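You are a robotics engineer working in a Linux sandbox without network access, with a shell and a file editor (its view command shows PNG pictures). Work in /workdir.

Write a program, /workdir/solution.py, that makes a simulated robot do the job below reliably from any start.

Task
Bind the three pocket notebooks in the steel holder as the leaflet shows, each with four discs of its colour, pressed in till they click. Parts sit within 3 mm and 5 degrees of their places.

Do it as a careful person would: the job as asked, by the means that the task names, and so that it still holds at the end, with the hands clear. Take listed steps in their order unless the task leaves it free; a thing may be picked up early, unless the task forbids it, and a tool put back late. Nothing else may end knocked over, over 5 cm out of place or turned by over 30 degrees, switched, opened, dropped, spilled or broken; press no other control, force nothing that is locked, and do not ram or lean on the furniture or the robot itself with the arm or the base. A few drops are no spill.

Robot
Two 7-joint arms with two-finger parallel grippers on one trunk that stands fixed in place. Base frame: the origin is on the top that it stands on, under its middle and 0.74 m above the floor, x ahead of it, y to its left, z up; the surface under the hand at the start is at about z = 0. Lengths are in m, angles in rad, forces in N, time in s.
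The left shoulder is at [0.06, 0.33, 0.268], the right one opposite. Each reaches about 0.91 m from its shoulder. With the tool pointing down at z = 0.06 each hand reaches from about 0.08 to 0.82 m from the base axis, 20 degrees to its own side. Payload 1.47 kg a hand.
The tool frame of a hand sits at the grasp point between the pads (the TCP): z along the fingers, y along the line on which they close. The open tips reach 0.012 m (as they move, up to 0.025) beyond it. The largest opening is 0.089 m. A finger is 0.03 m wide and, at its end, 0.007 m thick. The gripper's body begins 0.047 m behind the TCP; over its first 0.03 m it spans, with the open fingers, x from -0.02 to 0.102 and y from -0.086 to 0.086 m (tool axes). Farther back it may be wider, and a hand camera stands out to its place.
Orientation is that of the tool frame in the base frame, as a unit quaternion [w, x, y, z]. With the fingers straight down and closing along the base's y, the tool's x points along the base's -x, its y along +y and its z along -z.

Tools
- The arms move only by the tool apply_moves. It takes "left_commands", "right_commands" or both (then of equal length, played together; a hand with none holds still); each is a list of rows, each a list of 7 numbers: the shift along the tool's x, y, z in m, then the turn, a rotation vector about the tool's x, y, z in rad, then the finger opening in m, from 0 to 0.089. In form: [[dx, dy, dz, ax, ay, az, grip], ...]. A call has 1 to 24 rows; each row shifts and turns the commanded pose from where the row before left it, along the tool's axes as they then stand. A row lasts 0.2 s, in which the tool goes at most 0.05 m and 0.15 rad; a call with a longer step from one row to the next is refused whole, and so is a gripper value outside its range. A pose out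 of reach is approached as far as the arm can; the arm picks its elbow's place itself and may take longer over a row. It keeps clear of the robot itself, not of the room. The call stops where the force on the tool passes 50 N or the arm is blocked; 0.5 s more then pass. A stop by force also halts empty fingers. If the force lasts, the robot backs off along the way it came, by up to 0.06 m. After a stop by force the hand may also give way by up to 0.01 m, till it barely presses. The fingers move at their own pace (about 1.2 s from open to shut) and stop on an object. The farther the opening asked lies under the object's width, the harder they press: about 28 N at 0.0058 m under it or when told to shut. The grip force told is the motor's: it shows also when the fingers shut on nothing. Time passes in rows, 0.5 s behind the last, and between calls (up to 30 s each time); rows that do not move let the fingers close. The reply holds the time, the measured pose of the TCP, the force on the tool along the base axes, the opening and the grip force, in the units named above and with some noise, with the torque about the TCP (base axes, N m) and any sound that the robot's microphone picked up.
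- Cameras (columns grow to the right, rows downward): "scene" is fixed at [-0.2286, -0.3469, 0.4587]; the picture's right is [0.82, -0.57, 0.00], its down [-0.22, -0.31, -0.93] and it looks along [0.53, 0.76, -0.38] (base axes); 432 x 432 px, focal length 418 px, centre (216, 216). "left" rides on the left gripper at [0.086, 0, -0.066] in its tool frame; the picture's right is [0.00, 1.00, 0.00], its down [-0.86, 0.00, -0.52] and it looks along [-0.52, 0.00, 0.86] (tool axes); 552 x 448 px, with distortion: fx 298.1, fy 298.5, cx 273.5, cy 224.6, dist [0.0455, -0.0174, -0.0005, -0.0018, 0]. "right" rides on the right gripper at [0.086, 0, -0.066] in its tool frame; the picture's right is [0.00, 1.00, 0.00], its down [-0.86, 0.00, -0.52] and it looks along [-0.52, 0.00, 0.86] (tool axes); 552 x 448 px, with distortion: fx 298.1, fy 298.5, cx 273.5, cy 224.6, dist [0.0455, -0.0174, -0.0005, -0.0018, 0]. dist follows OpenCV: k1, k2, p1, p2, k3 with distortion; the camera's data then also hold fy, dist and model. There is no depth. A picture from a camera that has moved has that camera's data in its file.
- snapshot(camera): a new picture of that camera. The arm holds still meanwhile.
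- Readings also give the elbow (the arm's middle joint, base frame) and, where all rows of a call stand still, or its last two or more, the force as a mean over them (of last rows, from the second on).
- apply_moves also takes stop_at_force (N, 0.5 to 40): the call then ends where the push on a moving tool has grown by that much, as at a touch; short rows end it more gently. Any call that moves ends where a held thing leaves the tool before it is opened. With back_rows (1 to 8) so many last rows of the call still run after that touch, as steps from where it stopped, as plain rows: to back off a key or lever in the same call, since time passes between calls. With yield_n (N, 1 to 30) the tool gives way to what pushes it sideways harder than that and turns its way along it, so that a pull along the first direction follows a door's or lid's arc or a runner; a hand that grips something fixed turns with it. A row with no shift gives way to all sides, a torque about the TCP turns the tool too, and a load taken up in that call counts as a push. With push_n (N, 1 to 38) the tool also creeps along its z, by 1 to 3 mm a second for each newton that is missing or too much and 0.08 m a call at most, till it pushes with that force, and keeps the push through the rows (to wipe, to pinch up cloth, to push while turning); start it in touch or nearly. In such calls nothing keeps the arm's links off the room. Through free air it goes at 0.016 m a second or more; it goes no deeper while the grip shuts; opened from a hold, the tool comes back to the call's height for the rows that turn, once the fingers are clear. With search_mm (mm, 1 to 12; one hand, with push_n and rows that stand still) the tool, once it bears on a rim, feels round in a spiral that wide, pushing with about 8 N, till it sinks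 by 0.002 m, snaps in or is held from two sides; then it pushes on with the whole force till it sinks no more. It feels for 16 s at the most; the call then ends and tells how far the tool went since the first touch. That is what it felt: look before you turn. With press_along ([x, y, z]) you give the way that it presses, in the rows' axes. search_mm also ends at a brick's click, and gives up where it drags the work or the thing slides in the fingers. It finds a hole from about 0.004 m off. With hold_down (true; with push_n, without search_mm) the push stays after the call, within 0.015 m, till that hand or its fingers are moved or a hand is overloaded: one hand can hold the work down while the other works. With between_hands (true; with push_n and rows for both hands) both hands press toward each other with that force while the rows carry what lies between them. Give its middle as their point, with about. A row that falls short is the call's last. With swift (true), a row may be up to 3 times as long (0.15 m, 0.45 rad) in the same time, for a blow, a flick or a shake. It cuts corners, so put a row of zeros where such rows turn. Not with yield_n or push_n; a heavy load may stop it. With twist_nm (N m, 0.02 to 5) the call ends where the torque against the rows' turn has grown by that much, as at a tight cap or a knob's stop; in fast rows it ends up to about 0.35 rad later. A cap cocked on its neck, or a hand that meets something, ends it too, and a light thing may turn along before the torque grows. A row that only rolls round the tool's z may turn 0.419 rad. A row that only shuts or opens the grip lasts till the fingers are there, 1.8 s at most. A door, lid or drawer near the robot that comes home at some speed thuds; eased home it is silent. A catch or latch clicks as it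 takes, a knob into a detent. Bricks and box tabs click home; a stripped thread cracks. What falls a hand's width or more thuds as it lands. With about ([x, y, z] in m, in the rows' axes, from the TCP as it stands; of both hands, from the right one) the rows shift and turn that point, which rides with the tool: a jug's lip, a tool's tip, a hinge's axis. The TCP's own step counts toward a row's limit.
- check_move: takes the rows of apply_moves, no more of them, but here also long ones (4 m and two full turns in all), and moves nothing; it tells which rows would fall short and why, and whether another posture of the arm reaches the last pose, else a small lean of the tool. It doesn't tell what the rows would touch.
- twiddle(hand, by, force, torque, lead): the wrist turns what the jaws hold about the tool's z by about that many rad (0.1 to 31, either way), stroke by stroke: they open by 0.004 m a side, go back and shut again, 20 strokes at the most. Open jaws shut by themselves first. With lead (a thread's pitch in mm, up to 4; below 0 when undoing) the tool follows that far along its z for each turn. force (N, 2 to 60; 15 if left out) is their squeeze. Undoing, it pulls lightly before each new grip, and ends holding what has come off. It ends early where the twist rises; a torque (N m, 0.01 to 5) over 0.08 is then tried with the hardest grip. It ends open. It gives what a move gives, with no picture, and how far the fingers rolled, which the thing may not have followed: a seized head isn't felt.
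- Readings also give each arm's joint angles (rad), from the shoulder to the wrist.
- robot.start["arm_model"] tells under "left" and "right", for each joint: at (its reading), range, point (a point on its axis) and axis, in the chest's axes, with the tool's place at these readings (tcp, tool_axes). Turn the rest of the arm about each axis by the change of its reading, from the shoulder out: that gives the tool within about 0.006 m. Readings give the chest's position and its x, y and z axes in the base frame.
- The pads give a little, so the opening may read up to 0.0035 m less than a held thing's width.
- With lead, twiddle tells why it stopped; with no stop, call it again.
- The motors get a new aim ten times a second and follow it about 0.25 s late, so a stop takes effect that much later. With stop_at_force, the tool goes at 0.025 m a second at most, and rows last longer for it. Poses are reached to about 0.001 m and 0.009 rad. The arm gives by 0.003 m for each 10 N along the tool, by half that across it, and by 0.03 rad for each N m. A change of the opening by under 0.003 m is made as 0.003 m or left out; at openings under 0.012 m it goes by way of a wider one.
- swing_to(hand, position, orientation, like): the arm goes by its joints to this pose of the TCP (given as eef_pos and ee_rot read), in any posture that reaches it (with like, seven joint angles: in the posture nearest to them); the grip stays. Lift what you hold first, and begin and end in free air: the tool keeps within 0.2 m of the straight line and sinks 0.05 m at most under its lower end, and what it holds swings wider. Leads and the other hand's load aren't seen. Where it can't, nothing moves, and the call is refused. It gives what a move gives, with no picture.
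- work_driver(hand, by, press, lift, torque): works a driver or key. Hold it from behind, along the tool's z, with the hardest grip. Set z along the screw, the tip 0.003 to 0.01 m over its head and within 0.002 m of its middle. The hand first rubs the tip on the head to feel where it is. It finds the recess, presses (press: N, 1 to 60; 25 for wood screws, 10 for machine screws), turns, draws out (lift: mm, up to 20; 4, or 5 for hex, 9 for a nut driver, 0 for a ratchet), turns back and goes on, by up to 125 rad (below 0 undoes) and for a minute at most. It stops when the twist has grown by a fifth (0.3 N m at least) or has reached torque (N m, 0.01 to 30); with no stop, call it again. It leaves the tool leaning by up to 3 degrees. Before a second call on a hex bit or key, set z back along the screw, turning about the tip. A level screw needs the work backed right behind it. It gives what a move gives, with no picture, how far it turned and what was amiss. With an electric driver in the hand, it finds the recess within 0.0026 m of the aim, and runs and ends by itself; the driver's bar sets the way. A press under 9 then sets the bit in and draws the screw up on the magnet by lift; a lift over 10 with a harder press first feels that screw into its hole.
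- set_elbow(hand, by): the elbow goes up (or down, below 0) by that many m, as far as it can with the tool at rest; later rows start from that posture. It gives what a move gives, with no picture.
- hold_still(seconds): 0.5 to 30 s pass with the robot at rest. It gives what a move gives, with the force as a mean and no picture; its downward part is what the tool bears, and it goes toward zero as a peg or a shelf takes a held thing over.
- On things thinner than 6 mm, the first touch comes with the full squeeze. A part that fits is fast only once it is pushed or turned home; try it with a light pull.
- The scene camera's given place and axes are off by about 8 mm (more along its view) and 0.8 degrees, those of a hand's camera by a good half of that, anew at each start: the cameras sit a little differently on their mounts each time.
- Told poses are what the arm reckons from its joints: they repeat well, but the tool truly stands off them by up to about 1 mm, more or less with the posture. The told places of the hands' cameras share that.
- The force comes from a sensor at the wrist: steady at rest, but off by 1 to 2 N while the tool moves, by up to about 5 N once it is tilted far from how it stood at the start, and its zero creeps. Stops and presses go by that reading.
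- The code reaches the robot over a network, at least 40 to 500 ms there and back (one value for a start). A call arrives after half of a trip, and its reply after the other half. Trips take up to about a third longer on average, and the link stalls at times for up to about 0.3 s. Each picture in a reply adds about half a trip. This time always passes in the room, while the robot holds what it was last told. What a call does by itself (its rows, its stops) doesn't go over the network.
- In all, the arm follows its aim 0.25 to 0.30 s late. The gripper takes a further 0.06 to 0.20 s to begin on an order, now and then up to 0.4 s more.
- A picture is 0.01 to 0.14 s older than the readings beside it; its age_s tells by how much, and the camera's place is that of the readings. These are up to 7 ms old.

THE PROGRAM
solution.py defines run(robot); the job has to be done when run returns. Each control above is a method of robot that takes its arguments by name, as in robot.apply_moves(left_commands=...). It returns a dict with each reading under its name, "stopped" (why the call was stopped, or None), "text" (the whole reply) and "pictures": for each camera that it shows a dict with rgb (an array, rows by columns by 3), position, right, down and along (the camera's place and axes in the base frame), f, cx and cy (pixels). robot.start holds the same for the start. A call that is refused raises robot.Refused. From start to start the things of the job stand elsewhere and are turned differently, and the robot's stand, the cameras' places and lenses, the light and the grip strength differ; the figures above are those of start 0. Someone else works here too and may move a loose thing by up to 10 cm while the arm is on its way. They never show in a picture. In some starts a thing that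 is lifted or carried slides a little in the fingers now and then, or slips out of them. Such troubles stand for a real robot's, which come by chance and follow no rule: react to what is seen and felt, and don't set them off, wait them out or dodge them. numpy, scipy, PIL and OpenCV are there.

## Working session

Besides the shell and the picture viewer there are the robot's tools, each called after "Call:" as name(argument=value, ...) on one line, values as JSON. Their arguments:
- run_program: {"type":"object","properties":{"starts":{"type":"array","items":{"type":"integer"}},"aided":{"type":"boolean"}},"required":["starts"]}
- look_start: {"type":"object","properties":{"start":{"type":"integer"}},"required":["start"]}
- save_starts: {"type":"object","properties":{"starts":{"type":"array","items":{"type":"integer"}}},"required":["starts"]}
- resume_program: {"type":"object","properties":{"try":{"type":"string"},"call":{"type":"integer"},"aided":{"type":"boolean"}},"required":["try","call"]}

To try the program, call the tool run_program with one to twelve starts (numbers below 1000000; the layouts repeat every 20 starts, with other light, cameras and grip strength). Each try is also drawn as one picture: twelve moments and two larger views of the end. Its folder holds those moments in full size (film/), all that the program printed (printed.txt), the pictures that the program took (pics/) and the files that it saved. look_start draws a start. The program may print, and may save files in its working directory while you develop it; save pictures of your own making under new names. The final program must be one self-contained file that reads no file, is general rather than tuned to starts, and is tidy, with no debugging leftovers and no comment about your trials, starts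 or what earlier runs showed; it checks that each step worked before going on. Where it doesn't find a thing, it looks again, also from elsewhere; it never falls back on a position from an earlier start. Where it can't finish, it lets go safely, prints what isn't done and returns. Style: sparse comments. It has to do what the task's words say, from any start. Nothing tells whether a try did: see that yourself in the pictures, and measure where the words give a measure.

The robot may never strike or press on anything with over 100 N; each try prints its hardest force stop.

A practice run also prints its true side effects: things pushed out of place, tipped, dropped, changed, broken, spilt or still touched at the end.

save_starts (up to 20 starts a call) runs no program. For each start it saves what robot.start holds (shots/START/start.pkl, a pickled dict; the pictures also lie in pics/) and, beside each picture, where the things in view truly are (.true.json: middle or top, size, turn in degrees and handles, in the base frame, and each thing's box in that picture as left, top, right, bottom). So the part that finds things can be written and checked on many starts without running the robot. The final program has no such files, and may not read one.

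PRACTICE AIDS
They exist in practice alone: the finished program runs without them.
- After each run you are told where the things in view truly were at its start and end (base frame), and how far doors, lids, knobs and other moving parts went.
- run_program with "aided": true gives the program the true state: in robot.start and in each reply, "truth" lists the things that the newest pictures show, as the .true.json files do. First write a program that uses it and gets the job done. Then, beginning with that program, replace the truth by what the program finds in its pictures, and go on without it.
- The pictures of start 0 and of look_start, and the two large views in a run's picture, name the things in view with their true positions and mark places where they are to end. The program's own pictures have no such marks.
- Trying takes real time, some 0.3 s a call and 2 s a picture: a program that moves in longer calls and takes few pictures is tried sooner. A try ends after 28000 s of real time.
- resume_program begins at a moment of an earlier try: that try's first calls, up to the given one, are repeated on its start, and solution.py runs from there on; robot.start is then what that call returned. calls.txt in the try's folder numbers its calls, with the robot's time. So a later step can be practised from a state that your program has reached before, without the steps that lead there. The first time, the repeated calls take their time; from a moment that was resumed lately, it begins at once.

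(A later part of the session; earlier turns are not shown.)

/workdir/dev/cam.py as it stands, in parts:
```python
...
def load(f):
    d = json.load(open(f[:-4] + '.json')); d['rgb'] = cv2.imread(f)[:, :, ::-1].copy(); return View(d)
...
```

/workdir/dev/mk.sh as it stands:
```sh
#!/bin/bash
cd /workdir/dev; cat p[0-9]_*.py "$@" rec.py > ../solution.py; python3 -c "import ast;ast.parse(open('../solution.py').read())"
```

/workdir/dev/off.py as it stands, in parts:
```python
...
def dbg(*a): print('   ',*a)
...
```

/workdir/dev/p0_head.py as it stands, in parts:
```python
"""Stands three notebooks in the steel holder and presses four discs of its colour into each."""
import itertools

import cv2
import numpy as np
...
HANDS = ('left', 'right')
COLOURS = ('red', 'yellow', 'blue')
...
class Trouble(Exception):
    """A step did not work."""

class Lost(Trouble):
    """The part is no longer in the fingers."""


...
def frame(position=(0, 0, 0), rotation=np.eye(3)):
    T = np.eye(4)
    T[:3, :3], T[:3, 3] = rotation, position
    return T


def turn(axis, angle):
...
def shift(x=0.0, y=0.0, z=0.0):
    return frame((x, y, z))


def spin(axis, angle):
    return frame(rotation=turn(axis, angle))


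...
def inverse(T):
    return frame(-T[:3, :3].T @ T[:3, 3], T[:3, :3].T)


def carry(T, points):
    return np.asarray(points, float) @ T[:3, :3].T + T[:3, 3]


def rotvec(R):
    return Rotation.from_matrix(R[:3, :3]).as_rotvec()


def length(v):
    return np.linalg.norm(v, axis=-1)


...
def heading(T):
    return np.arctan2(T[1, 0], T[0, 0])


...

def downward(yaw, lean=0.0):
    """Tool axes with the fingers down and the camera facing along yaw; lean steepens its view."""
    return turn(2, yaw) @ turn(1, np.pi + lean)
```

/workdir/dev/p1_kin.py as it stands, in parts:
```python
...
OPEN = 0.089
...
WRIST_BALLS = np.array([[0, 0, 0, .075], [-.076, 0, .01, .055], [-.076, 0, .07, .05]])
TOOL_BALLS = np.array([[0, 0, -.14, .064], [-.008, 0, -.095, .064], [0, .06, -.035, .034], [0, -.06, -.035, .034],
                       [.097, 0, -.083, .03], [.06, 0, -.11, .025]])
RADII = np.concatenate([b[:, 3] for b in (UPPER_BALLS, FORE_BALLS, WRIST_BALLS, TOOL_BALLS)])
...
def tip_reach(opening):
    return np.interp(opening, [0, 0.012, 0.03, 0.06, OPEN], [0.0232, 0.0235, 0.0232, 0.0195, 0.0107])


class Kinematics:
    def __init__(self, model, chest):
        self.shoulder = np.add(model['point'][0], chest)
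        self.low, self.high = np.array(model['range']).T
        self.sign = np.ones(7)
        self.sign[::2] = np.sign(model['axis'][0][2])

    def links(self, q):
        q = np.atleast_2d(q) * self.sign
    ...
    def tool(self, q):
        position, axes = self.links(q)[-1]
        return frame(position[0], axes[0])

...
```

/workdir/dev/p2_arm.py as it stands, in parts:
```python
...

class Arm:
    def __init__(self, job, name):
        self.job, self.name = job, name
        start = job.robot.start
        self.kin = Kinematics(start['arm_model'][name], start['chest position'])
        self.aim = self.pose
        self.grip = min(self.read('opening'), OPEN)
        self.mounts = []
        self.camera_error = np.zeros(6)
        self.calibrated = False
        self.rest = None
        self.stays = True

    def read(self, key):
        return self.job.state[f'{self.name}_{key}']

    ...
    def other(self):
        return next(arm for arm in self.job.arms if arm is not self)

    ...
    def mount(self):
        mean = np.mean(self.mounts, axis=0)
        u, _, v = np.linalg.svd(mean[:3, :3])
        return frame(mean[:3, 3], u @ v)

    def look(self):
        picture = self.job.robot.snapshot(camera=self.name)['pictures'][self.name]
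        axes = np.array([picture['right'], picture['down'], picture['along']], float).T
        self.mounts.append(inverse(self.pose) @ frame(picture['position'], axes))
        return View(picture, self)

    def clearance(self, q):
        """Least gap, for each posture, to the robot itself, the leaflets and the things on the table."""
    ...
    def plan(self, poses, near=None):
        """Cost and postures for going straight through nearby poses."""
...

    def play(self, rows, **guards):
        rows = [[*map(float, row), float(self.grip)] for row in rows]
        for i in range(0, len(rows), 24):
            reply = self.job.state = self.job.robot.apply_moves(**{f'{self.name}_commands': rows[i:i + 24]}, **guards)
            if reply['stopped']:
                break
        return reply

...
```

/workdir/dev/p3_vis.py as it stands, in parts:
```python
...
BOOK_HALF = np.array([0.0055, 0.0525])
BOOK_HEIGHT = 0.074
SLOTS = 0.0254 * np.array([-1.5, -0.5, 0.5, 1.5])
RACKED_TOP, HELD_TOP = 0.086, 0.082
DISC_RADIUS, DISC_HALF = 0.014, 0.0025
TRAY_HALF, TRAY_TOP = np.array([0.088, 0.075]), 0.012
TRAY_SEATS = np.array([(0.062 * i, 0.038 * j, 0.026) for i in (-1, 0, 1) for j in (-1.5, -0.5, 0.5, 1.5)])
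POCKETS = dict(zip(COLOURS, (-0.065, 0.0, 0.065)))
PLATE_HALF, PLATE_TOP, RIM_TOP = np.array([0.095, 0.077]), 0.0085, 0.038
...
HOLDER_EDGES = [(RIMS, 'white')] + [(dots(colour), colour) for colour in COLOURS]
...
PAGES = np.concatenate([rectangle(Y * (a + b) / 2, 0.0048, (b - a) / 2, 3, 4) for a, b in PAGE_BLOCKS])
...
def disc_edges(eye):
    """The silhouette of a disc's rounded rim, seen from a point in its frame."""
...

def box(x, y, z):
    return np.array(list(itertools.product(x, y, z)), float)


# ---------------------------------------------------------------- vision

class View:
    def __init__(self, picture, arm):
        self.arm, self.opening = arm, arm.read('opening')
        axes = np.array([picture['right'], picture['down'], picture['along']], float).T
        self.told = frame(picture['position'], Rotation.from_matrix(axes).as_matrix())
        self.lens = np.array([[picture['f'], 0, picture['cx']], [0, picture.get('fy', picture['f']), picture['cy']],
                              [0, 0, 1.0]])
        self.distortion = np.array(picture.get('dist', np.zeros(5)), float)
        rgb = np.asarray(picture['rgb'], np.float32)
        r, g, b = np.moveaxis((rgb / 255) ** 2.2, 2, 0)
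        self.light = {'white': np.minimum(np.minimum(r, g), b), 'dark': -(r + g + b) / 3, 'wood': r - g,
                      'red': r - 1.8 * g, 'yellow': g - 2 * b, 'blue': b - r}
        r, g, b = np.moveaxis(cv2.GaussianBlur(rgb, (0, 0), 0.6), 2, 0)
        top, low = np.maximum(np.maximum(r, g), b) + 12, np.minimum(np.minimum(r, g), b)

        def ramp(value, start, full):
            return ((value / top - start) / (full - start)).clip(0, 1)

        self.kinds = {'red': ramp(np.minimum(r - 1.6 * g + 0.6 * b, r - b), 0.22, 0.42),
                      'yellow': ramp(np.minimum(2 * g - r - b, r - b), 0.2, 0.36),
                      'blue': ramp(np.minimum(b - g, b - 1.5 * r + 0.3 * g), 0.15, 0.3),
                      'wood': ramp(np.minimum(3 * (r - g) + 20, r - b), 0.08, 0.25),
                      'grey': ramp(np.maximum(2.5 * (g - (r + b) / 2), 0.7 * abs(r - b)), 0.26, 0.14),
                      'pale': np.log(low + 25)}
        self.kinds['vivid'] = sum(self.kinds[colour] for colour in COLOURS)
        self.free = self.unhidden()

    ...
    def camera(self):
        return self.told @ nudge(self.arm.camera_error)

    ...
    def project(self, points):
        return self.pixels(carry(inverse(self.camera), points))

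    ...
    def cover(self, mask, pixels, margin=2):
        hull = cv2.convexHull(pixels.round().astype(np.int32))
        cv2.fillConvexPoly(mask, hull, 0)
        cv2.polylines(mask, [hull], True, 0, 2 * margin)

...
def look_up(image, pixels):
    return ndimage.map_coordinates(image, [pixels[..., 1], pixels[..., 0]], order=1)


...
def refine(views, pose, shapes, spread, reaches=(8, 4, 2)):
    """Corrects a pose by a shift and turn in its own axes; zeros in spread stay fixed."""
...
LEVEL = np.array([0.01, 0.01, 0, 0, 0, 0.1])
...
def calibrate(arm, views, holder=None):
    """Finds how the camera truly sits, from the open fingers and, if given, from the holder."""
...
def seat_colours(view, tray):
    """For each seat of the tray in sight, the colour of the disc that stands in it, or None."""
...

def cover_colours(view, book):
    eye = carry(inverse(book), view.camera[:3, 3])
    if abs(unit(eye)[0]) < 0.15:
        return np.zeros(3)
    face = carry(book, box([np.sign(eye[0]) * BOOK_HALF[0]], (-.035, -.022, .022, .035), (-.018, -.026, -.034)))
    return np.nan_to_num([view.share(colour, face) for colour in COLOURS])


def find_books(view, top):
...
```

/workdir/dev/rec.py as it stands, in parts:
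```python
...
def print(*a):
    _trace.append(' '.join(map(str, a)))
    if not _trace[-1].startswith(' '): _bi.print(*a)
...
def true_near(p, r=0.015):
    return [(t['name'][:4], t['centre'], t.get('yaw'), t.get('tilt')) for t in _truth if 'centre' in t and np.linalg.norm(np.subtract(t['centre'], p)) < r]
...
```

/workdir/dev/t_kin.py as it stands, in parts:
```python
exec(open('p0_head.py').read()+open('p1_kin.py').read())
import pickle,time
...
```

View /workdir/runs/006_start17/film.png

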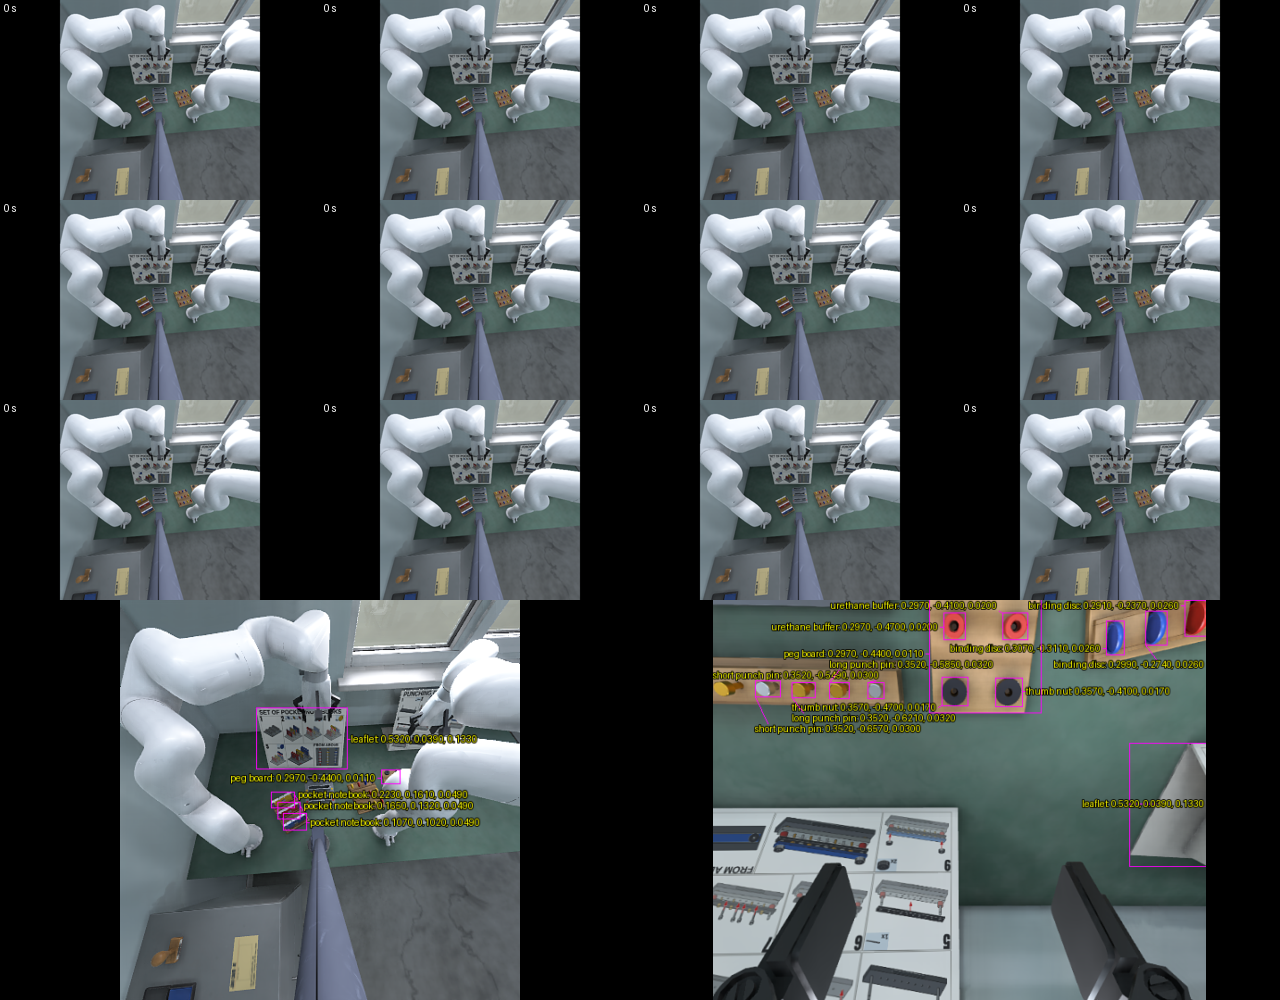

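```bash
cd /workdir/dev; python3 - <<'E'
s=open('p0_head.py').read()
s=s.replace("import itertools\n","import itertools\nfrom collections import namedtuple\n")
s=s.replace('''def downward(yaw''','''def box(x, y, z):
    return np.array(list(itertools.product(x, y, z)), float)


def facing(pose, reference):
    """The pose, or its half turn, whichever is turned more like the reference."""
    return pose if pose[:3, 0] @ reference[:3, 0] >= 0 else pose @ spin(2, np.pi)


def downward(yaw''')
open('p0_head.py','w').write(s)

s=open('p1_kin.py').read()
s=s.replace("""[0, .06, -.035, .034], [0, -.06, -.035, .034],
                       [.097, 0, -.083, .03], [.06, 0, -.11, .025]])""","""[.097, 0, -.083, .03], [.06, 0, -.11, .025],
                       [0, .049, -.035, .034], [0, -.049, -.035, .034]])""")
s=s.replace('''class Kinematics:''','''def hand_balls(opening):
    """A closer cover of the hand, for work among the things on the table."""
    tip, y, wide = tip_reach(opening), opening / 2, (-.0145, -.007, 0, .008, .0164)
    finger = np.r_[box(wide, (y, y + .007), tip - np.arange(0, .041, .008)),
                   box((-.008, .008), [y + .014], tip - np.arange(.018, .04, .007)),
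                   np.linspace(box(wide, [y + .02], [tip - .04]), box(wide, [.064 + y / 2], [-.05]), 6).reshape(-1, 3)]
    points = np.r_[finger, finger * [1, -1, 1], box(np.linspace(-.025, .102, 9), (-.02, 0, .02), [-.047])]
    return np.r_[np.c_[points, np.zeros(len(points))], TOOL_BALLS[:4] - [0, 0, 0, .005]]


class Kinematics:''')
open('p1_kin.py','w').write(s)

s=open('p3_vis.py').read()
s=s.replace('''def box(x, y, z):
    return np.array(list(itertools.product(x, y, z)), float)


''','')
s=s.replace("'blue': b - r}","'blue': (b - r).clip(0)}")
s=s.replace('''def cover_colours(''','''def find_disc(view, pose, colour, shifts, sight=None):
    """Of the given shifts, the one at which a disc's silhouette best covers its colour, and how well it does."""
    shape = disc_edges(carry(inverse(pose), view.camera[:3, 3]))
    pixels = view.project(carry(pose, shifts[:, None, None] + shape[:, 0] + [[[-1e-3]], [[1e-3]]] * shape[:, 2]))
    inside, outside = np.moveaxis(look_up(view.kinds[colour], pixels), 1, 0)
    score = (inside - outside).mean(1)
    weight = np.exp(30 * (score - score.max()))
    return pose @ frame(weight @ shifts / weight.sum()), score.max()


def cover_colours(''').replace(", shifts, sight=None)",", shifts)")
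open('p3_vis.py','w').write(s)

s=open('p2_arm.py').read()
s=s.replace("class Arm:","CRUISE = 0.118\nNO_LOAD = np.zeros((0, 4))\nSTILL = [np.zeros(6)]\n\n\nclass Arm:")
s=s.replace("        self.mounts = []\n","        self.load = NO_LOAD\n        self.mounts = []\n")
s=s.replace("""        picture = self.job.robot.snapshot(camera=self.name)['pictures'][self.name]""","""        picture = self.job.call('snapshot', camera=self.name)['pictures'][self.name]""")
a=s.index("    def play(self")
s=s[:a]+'''    def commands(self, rows):
        return {f'{self.name}_commands': [[*map(float, row), float(self.grip)] for row in rows]}

    def rows_to(self, T, step):
        change = inverse(self.aim) @ T
        twist = rotvec(change)
        n = int(max(length(change[:3, 3]) / step, length(twist) / 0.1)) + 1
        return [np.r_[change[:3, 3] @ cv2.Rodrigues(twist * i / n)[0], twist] / n for i in range(n)]

    def note(self, reply, T):
        """Keeps track of the commanded pose and of the load; tells whether the move ran to its end."""
        short = length(self.pose[:3, 3] - T[:3, 3]) > 0.004 + 0.001 * length(self.read('force'))
        self.aim = self.pose if reply['stopped'] or short else T
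        if len(self.load) and self.read('opening') < 0.0025:
            self.load = NO_LOAD
            raise Lost(f'the {self.name} hand lost its part')
        return not (reply['stopped'] or short)

    def line(self, T, step=0.025, settle=0, **guards):
        rows = self.rows_to(T, step) + STILL * settle
        for i in range(0, len(rows), 24):
            reply = self.job.call('apply_moves', **self.commands(rows[i:i + 24]), **guards)
            if reply['stopped']:
                break
        return self.note(reply, T)

    def go(self, T, step=0.025, settle=0, **guards):
        if not self.line(T, step, settle, **guards):
            raise Trouble(f'the {self.name} hand was held up: {self.job.state["stopped"]}')

    def reaches(self, T):
        return 'short' not in self.job.call('check_move', **self.commands(self.rows_to(T, 0.02)))['text']

    def set_grip(self, opening):
        self.grip, self.load = opening, NO_LOAD
        self.line(self.aim, settle=1)
        return self.read('opening')

    def lowest(self, q):
        position, axes = self.kin.links(q)[-1]
        balls = np.r_[hand_balls(self.read('opening')), self.load]
        return position[:, 2] + (axes[:, 2] @ balls[:, :3].T - balls[:, 3]).min(1)

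    def passable(self, a, b, floor):
        q = np.linspace(a, b, int(abs(b - a).max() / 0.06) + 3)
        gaps = self.clearance(q)
        return gaps.min() >= min(0, gaps[0]) and self.lowest(q).min() > floor

    def routes(self, goal):
        start = self.joints
        floor = min(CRUISE - 0.01, self.lowest(np.array([start, goal])).min() - 0.003)
        if self.passable(start, goal, floor):
            yield [goal]
        for spread in np.repeat([0.08, 0.15, 0.3, 0.5, 0.8], 40):
            stages = np.linspace(self.joints, goal, 3 if spread < 0.2 else self.job.random.integers(3, 5))
            stages[1:-1] += self.job.random.normal(0, spread, 7)
            stages[1:-1] = stages[1:-1].clip(self.kin.low + 0.1, self.kin.high - 0.1)
            if all(self.passable(a, b, floor) for a, b in zip(stages, stages[1:])):
                yield stages[1:]

    def swing(self, q, splits=3):
        path = self.kin.links(np.linspace(self.joints, q, 11))[-1][0]
        astray = length(path - np.linspace(path[0], path[-1], 11)).max() > 0.15
        if splits and (astray or path[:, 2].min() < min(path[0, 2], path[-1, 2]) - 0.035):
            self.swing((self.joints + q) / 2, splits - 1)
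            return self.swing(q, splits - 1)
        T = self.kin.tool(q)
        reply = self.job.call('swing_to', hand=self.name, position=T[:3, 3].tolist(), like=q.tolist(),
                              orientation=np.roll(Rotation.from_matrix(T[:3, :3]).as_quat(), 1).tolist())
        if not self.note(reply, T) and reply['stopped']:
            raise Trouble(reply['stopped'])

    def rise(self):
        missing = CRUISE - self.lowest(self.joints)[0]
        if missing > 0.004:
            self.line(shift(z=missing) @ self.aim)

    def park(self):
        if length(self.pose[:3, 3] - self.kin.tool(self.rest)[:3, 3]) > 0.01:
            stays, self.other.stays = self.other.stays, True
            try:
                self.travel(self.rest)
            finally:
                self.other.stays = stays

    def travel(self, goal):
        if not self.other.stays:
            self.other.park()
        self.rise()
        for route in itertools.islice(self.routes(goal), 3):
            try:
                for q in route:
                    self.swing(q)
                return
            except self.job.robot.Refused:
                continue
        raise NoWay(f'the {self.name} arm finds no clear way')


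'''
open('p2_arm.py','w').write(s)
s=open('p0_head.py').read()
s=s.replace('''class Lost(Trouble):''','''class NoWay(Trouble):
    """The arm cannot get there."""


class Lost(Trouble):''')
open('p0_head.py','w').write(s)
E
cat > p4_job.py <<'E'
# ---------------------------------------------------------------- the job

BOOK_GAP, DISC_GAP = 0.028, 0.018
BOOK_RISE, DISC_SEATED, DISC_DEPTH = 0.11, 0.0055, 0.0255
BOOK_CORNERS = box(*np.outer(BOOK_HALF, (-1, 1)), (0, -BOOK_HEIGHT))
BOOK_GRASPS = [frame((0, side * along, -0.014 + 0.005 * abs(lean)), downward(side * np.pi / 2, lean)) @ shift(z=-0.006)
               for side in (1, -1) for lean, along in
               ((0, 0), (.25, .005), (-.25, 0), (.5, .015), (.5, .03), (.75, .03), (.9, .036), (1.05, .038))]

Way = namedtuple('Way', 'cost arm posture pose')


def cheapest(ways):
    return sorted(filter(None, ways), key=lambda way: way[0])


def solid(pose, half_x, half_y, top):
    return inverse(frame((*pose[:2, 3], 0), turn(2, heading(pose)))), np.array([half_x, half_y, top])


class Job:
    def __init__(self, robot):
        self.robot, self.state = robot, robot.start
        self.random = np.random.default_rng(0)
        self.arms = [Arm(self, name) for name in HANDS]
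        hands = [arm.pose[1, 3] for arm in self.arms]
        self.room = [min(-0.5, min(hands) - 0.2), max(0.5, max(hands) + 0.2)]
        self.middle = np.mean(hands)
        self.holder = self.tray = None
        self.racked, self.seats, self.standing, self.fitted = {}, {}, {}, set()
        self.shunned = []
        self.clicks = 0

    def call(self, tool, **arguments):
        reply = getattr(self.robot, tool)(**arguments)
        if 'clock' in reply:
            self.state = reply
        self.clicks += any(sound in str(reply.get('heard')) for sound in ('snap', 'click'))
        return reply

    # -------- room to move

    def leaflet_foot(self, y):
        foot = np.full(np.shape(y), 0.41 if self.holder is None else self.holder[0, 3] + 0.11)
        for pose, size in [(self.tray, 0.105)] + [(book, 0.04) for book in self.racked.values()]:
            if pose is not None:
                foot = np.maximum(foot, pose[0, 3] + size - (abs(y - pose[1, 3]) - 0.1).clip(0))
        return foot

    def solids(self):
        things = [solid(self.holder, 9, 9, 0), solid(self.holder, *PLATE_HALF, PLATE_TOP),
                  solid(self.tray, *TRAY_HALF, 0.019)]
        things += [solid(self.pocket(colour), 0.011, 0.058, RIM_TOP) for colour in COLOURS]
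        things += [solid(book, *BOOK_HALF, book[2, 3]) for book in (*self.racked.values(), *self.standing.values())]
        discs = [self.seat(i) for i in self.seats] + [self.slot(*place) for place in self.fitted]
        return things + [solid(disc, 0.012, DISC_HALF, disc[2, 3] + DISC_RADIUS) for disc in discs]

    def gap(self, T, opening):
        balls = hand_balls(opening)
        return min((length((abs(carry(into @ T, balls[:, :3])) - half).clip(0)) - balls[:, 3]).min()
                   for into, half in self.solids())

    def way(self, arm, T, opening, rise):
        """How an arm comes down to a pose from above, if it can."""
        if self.gap(T, opening) < 0.002:
            return None
        cost, postures = arm.plan([shift(z=rise) @ T, T], arm.joints)
        if not np.isfinite(cost):
            return None
        cost += 1.5 * np.arccos(min(-T[2, 2], 1))
        cost += 4 * sum(way.arm is arm and length(way.pose[:3, 3] - T[:3, 3]) < 0.015 and
                        length(rotvec(inverse(way.pose) @ T)) < 0.12 for way in self.shunned)
        return Way(cost, arm, postures[0], T)

    def approach(self, ways):
        for way in cheapest(ways)[:6]:
            try:
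                way.arm.travel(way.posture)
                if way.arm.reaches(way.pose):
                    return way
            except NoWay:
                pass
            dbg('shunned', way.arm.name, way.pose[:3, 3], way.posture, way.arm.clearance(way.posture))
            self.shunned.append(way)
        raise NoWay('no arm gets there')

    # -------- looking

    def look_at(self, point, distance, arms=None, slant=0.1, dislike=lambda yaw: 0):
        """A picture with the point in the part of the view that the fingers leave free."""
        options = []
        for arm, yaw, extra in itertools.product(arms or self.arms, np.arange(16) * np.pi / 8, (0, 0.2, -0.2)):
            axes = downward(yaw, 0.3 - slant - extra)
            eye = point + distance * turn(2, yaw) @ turn(1, -slant - extra) @ Z
            cost, q = arm.plan([frame(eye - axes @ arm.mount[:3, 3], axes)], arm.joints)
            if np.isfinite(cost) and arm.clearance(q)[0] > 0.012:
                options.append((cost + 2 * abs(extra) + dislike(yaw), arm, q[0]))
        for _, arm, q in cheapest(options)[:8]:
            try:
                arm.travel(q)
            except NoWay as e:
                dbg('look_at', e)
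                continue
            arm.set_grip(OPEN)
            return arm.look()
        raise NoWay('no camera gets there')

    def survey(self):
        for arm in self.arms:
            dbg('fingers', calibrate(arm, [arm.look()])[1], arm.camera_error)
        views = []

        def scan(places, find):
            for i in range(len(views) + len(places)):
                if i == len(views):
                    x, y = places.pop(0)
                    views.append(self.look_at(np.array([x, np.clip(y, self.room[0] + .1, self.room[1] - .1), 0]), 0.4))
                found = find(views[i])
                if found is not None:
                    return found
            raise Trouble('not found')

        def above(limit, find):
            def f(view):
                pose, score = find(view)
                dbg(find.__name__, pose[:2, 3], score)
                return pose if score > limit else None
            return f

        self.holder = scan([(0.29, self.middle + y) for y in (0.08, -0.15, 0.3, -0.35)], above(0.6, find_holder))
        x, y = self.holder[:2, 3]
        self.room = [min(self.room[0], y - 0.52), max(self.room[1], y + 0.52)]
        self.choose_rests()
        self.tray = scan([(x - 0.04, y - 0.22), (x - 0.12, y - 0.2), (x, y - 0.35), (x, y + 0.25)], above(0.8, find_tray))
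        view = self.look_at(self.tray[:3, 3], 0.27)
        self.tray = above(0, find_tray)(view)
        self.seats = {i: colour for i, colour in seat_colours(view, self.tray).items() if colour}
        dbg(''.join(self.seats.get(i, '-')[0] for i in range(12)))

        def three(view):
            books = find_books(view, RACKED_TOP)
            dbg('books', [(b[:2, 3], s) for b, s in books])
            return [book for book, _ in books] if len(books) == 3 else None

        books = scan([(x - 0.04, y + 0.22), (x - 0.12, y + 0.2), (x, y + 0.35), (x, y - 0.25)], three)
        view = self.look_at(np.mean(books, axis=0)[:3, 3] - 0.02 * Z, 0.26, slant=0.55,
                            dislike=lambda yaw: 4 * np.sin(yaw - heading(books[0])) ** 2)
        votes = np.array([cover_colours(view, book) for book in books])
        order = max(itertools.permutations(range(3)), key=lambda p: votes[list(p), range(3)].sum())
        dbg('votes', votes[list(order)].ravel())
        self.racked = {colour: facing(books[i], self.holder) for colour, i in zip(COLOURS, order)}

    def choose_rests(self):
        for arm in self.arms:
            out = np.sign(arm.kin.shoulder[1])
            options = [arm.plan([frame(arm.kin.shoulder + turn(2, out * a) @ [0.3, 0, 0.06], downward(out * a + np.pi))])
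                       for a in np.arange(0, 1.5, 0.1)]
            arm.rest = min(enumerate(options), key=lambda o: o[1][0] - 0.05 * o[0])[1][1][0]
        for arm in self.arms:
            arm.stays = False

    def prepare(self, arm):
        if arm.calibrated:
            return
        middle = self.holder[:3, 3] + 0.02 * Z
        views = [self.look_at(middle, 0.25, [arm])]
        first = heading(views[0].tool) + np.pi
        views.append(self.look_at(middle, 0.25, [arm], dislike=lambda yaw: 2 * max(np.cos(yaw - first) + 0.2, 0)))
        for view in views:
            self.hide(view, self.standing.values())
        self.holder, share = calibrate(arm, views, self.holder)
        dbg('calibrated', arm.name, share, arm.camera_error, self.holder[:3, 3], heading(self.holder))
        self.standing = {colour: self.pocket(colour) for colour in self.standing}
        arm.calibrated = True

    def hide(self, view, books):
        for book in books:
            view.cover(view.free, view.project(carry(book, BOOK_CORNERS)), 4)

    def pocket(self, colour):
        return self.holder @ shift(POCKETS[colour], 0, HELD_TOP)

    def slot(self, colour, number):
        return self.pocket(colour) @ shift(0, SLOTS[number], DISC_SEATED)

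    def seat(self, number):
        return self.tray @ frame(TRAY_SEATS[number])

    # -------- notebooks

    def book_ways(self, colour):
        pairs = []
        for arm, grasp in itertools.product(self.arms, BOOK_GRASPS):
            pick, place = (self.way(arm, at @ grasp, BOOK_GAP, BOOK_RISE) for at in (self.racked[colour], self.pocket(colour)))
            if pick and place:
                pairs.append((pick.cost + place.cost + 0.1 * length(pick.posture - place.posture), pick, place, grasp))
        if not pairs:
            raise NoWay(f'no arm reaches both the {colour} notebook and its pocket')
        return cheapest(pairs)[0][1:]

    def stand_book(self, colour):
        pick, place, grasp = self.book_ways(colour)
        arm, book = pick.arm, self.racked[colour]
        dbg('BOOK', colour, arm.name, pick.cost, place.cost, grasp[1, 3], np.arcsin(grasp[2, 0]))
        self.prepare(arm)
        arm.set_grip(BOOK_GAP)
        self.approach([pick])
        arm.go(shift(z=0.048) @ pick.pose, settle=2)
        seen, share = refine([arm.look()], book, [(PAGES, 'white')], LEVEL, (12, 6, 3, 2))
        dbg('racked', (inverse(book) @ seen)[:3, 3], heading(seen) - heading(book), share)
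        if share < 0.55:
            raise Trouble(f'the {colour} notebook is not where it was')
        arm.go(seen @ grasp, 0.005, stop_at_force=6)
        if not 0.008 < arm.set_grip(0) < 0.0135:
            raise Trouble(f'the fingers missed the {colour} notebook')
        held = inverse(arm.pose) @ seen
        arm.load = np.c_[carry(held, BOOK_CORNERS), np.zeros(8)]
        arm.go(shift(z=0.02) @ arm.aim, 0.006)
        self.approach([place])
        arm.go(shift(z=0.055) @ self.pocket(colour) @ inverse(held), settle=2)
        view = arm.look()
        seen, share = refine([view], view.tool @ held, [(PAGES, 'white')], [.001, .005, .005, .05, 0, 0], (10, 5, 2))
        d = inverse(view.tool @ held) @ seen
        dbg('in hand', d[:3, 3], rotvec(d), share, carry(view.tool @ held, -0.037 * Z), true_near(carry(seen, -0.037 * Z), 0.04))
        self.hide(view, [seen, *self.standing.values()])
        holder, share = refine([view], self.holder, HOLDER_EDGES, LEVEL / 5, (4, 2))
        dbg('holder', holder[:3, 3] - self.holder[:3, 3], heading(holder), share)
        goal = holder @ shift(POCKETS[colour], 0, HELD_TOP) @ inverse(held)
        arm.line(shift(z=0.004) @ goal, 0.004, stop_at_force=5) and arm.line(shift(z=-0.005) @ goal, 0.0007, stop_at_force=3)
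        dbg('top at', (arm.pose @ held)[:3, 3])
        if abs((arm.pose @ held)[2, 3] - HELD_TOP) > 0.003:
            raise Trouble('not down')
        arm.set_grip(BOOK_GAP)
        arm.go(shift(z=0.048) @ goal, settle=2)
        seen, share = refine([arm.look()], self.pocket(colour), [(PAGES, 'white')], [.002, .002, .005, .03, 0, .03], (10, 5, 2))
        d = inverse(self.pocket(colour)) @ seen
        dbg('standing', d[:3, 3], rotvec(d), share)
        self.standing[colour] = self.pocket(colour)
        del self.racked[colour]

    # -------- discs

    def disc_ways(self, arm, disc, leans):
        rise = CRUISE + DISC_RADIUS - disc[2, 3]
        return cheapest(self.way(arm, disc @ frame(rotation=downward(yaw, lean)) @ shift(z=-DISC_DEPTH), DISC_GAP, rise)
                        for yaw in (0, np.pi) for lean in leans)

    def disc_choice(self, colour, number):
        options = []
        for arm in self.arms:
            places = self.disc_ways(arm, self.slot(colour, number), np.arange(-4, 5) * 0.15)
            for seat in [i for i, c in self.seats.items() if c == colour and places]:
                for pick in self.disc_ways(arm, self.seat(seat), np.arange(-2, 3) * 0.2):
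                    ahead = cheapest(way._replace(cost=way.cost + 0.1 * length(way.posture - pick.posture)) for way in places)
                    options.append((pick.cost + ahead[0].cost + 0.3 * (not arm.calibrated), seat, pick, ahead))
        if not options:
            raise NoWay(f'no arm reaches both a {colour} disc and its slot')
        return cheapest(options)[0][1:]

    def fit_disc(self, colour, number):
        seat, pick, places = self.disc_choice(colour, number)
        arm, disc = pick.arm, self.seat(seat)
        dbg('DISC', colour, number, arm.name, seat, np.array([pick.cost, places[0].cost, np.arcsin(pick.pose[2, 0]), np.arcsin(places[0].pose[2, 0])]))
        self.prepare(arm)
        if arm.grip != DISC_GAP:
            arm.set_grip(DISC_GAP)
        self.approach([pick])
        arm.go(shift(z=0.042) @ pick.pose, settle=2)
        steps = np.linspace(-0.008, 0.008, 49)
        seen, score = find_disc(arm.look(), disc, colour, box(steps, steps, [0]))
        dbg('seat', (inverse(disc) @ seen)[:3, 3], score, seen[:3, 3], true_near(seen[:3, 3]))
        if score < 0.4:
            raise Trouble(f'the {colour} disc is not where it was')
        grasp = seen @ inverse(disc) @ pick.pose
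        arm.go(shift(z=0.02) @ grasp)
        arm.go(grasp, 0.004, stop_at_force=6)
        if not 0.0035 < arm.set_grip(0) < 0.0075:
            raise Trouble(f'the fingers missed the {colour} disc')
        del self.seats[seat]
        held = carry(inverse(arm.pose), seen[:3, 3]) * [1, 0, 1]
        arm.load = np.array([[*held, DISC_RADIUS]])
        arm.go(shift(z=0.012) @ arm.aim, 0.004)
        place = self.approach(places)
        axes = frame(rotation=(inverse(self.slot(colour, number)) @ place.pose)[:3, :3])
        arm.go(shift(z=0.028) @ place.pose, settle=2)
        view = arm.look()
        dbg('in hand', carry(view.tool, held), true_near(carry(view.tool, held), 0.025))
        book, share = refine([view], self.standing[colour], [(PAGES, 'white')], LEVEL / 4, (6, 3, 2))
        d = inverse(self.standing[colour]) @ book
        dbg('book', d[:3, 3], rotvec(d), share)
        goal = book @ shift(0, SLOTS[number], DISC_SEATED) @ axes @ frame(-held)

        def where(tag):
            dbg(tag, carry(inverse(book) @ arm.pose, held) - [0, SLOTS[number], 0], arm.read('force'), self.state.get('heard'))
        clicks = self.clicks
        arm.go(shift(z=0.02) @ goal)
        arm.line(shift(z=-0.005) @ goal, 0.0012, stop_at_force=3)
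        where('touch')
        if arm.pose[2, 3] - goal[2, 3] > 0.003:
            raise Trouble('disc stands high')
        for _ in range(8):
            if self.clicks > clicks or arm.read('force')[2] > 18:
                break
            drift = (arm.pose - goal)[:2, 3]
            arm.line(shift(*-drift, -0.0022) @ arm.aim, 0.0012)
            where('push')
        if self.clicks == clicks:
            raise Trouble('no click')
        arm.line(shift(z=0.0005) @ arm.pose)
        arm.set_grip(DISC_GAP)
        arm.go(shift(z=0.04) @ goal, settle=2)
        view = arm.look()
        disc = book @ shift(0, SLOTS[number], DISC_SEATED)
        seen, score = find_disc(view, disc, colour, box(steps[::2] / 2, steps[::2] / 2, [0]))
        dbg('after', (inverse(disc) @ seen)[:3, 3], score, true_near(disc[:3, 3]))
        self.fitted.add((colour, number))


def run(robot):
    job = Job(robot)
    try:
        job.survey()
        for colour in COLOURS:
            job.stand_book(colour)
        for colour in COLOURS:
            for number in range(4):
                job.fit_disc(colour, number)
        for arm in job.arms:
            arm.park()
        print('done')
    except Trouble as trouble:
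        print('TROUBLE', trouble, len(job.standing), len(job.fitted))
        job.call('hold_still', seconds=3)
        for arm in job.arms:
            arm.look()

E
./mk.sh
cat > t3.py <<'E'
from off import *
L=pickle.load(open('layouts.pkl','rb'))
H={0:(.237,.325),9:(.287,.375),12:(.287,.275),17:(.237,-.075),18:(.287,.075),19:(.287,.325),7:(.337,.325),1:(.337,.375)}
for s,h in H.items():
    class R: start=pickle.load(open(f'../shots/{s}/start.pkl','rb'))
    job=Job(R); job.holder=shift(*h); job.room=[-.52+min(h[1],0),max(.5,h[1]+.52)]; job.choose_rests()
    job.tray=shift(h[0]-.03,h[1]-.23); job.seats={i:{'r':'red','y':'yellow','b':'blue'}[c] for i,c in enumerate('rybryrbybbry')}
    bs=sorted(L[s]['books']); job.racked={c:frame([*b[0],RACKED_TOP],turn(2,np.radians(b[1]+90))) for c,b in zip(('blue','red','yellow'),bs)}
    t=time.time(); out=[]
    for c in COLOURS:
        try:
            pick,place,g=job.book_ways(c); out.append('%s %s %.1f %.1f lean %.2f'%(c[0],pick.arm.name[0],pick.cost,place.cost,np.arcsin(g[2,0])))
        except Trouble as e: out.append(str(e))
        job.standing[c]=job.pocket(c); del job.racked[c]
    for n in range(4):
        try:
            seat,pick,pl=job.disc_choice('red',n); out.append('%s %.1f %.2f'%(pick.arm.name[0],pl[0].cost,np.arcsin(pl[0].pose[2,0]))); job.fitted.add(('red',n))
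        except Trouble as e: out.append(str(e))
    print(s,out,round(time.time()-t,1))
E
python3 t3.py
```

```text
0 ['r l 1.6 2.9 lean 0.90', 'y l 1.0 1.1 lean 0.50', 'b l 0.4 0.7 lean -0.00', 'l 0.9 -0.45', 'l 0.9 -0.45', 'l 1.0 -0.45', 'l 1.0 -0.45'] 2.3
9 ['r l 0.7 1.7 lean 0.25', 'y l 0.2 0.4 lean -0.00', 'b l 0.3 0.6 lean -0.00', 'l 0.7 -0.30', 'l 0.7 -0.15', 'l 0.6 -0.15', 'l 0.6 -0.15'] 2.3
12 ['r l 0.6 2.0 lean -0.25', 'y l 0.3 0.4 lean -0.00', 'b l 1.5 1.0 lean -0.25', 'l 0.5 -0.15', 'l 0.6 -0.15', 'l 0.7 -0.15', 'l 0.7 -0.30'] 3.2
17 ['r r 0.2 0.3 lean -0.00', 'y r 0.2 0.2 lean -0.00', 'b r 0.2 0.6 lean -0.00', 'l 0.3 -0.00', 'l 0.3 -0.00', 'l 0.3 -0.00', 'l 0.3 -0.00'] 2.6
18 ['r l 1.1 0.7 lean 0.25', 'y r 0.2 0.2 lean -0.00', 'b l 1.4 1.4 lean 0.50', 'l 0.1 -0.00', 'l 0.1 -0.00', 'l 0.1 -0.00', 'l 0.2 -0.00'] 3.3
19 ['r l 1.1 1.3 lean 0.50', 'y l 0.3 0.5 lean -0.00', 'b l 1.1 1.5 lean 0.50', 'l 0.6 -0.15', 'l 0.7 -0.30', 'l 0.7 -0.30', 'l 0.7 -0.15'] 2.5
7 ['r l 0.2 0.9 lean -0.00', 'y l 0.7 0.3 lean -0.00', 'b l 0.2 0.6 lean -0.00', 'r 0.2 -0.00', 'r 0.3 -0.00', 'r 0.4 -0.00', 'l 0.5 -0.00'] 3.1
1 ['r l 0.2 0.7 lean -0.00', 'y l 0.2 0.3 lean -0.00', 'b l 0.2 0.6 lean -0.00', 'r 0.4 -0.00', 'l 0.4 -0.00', 'l 0.4 -0.00', 'l 0.3 -0.00'] 2.9
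```

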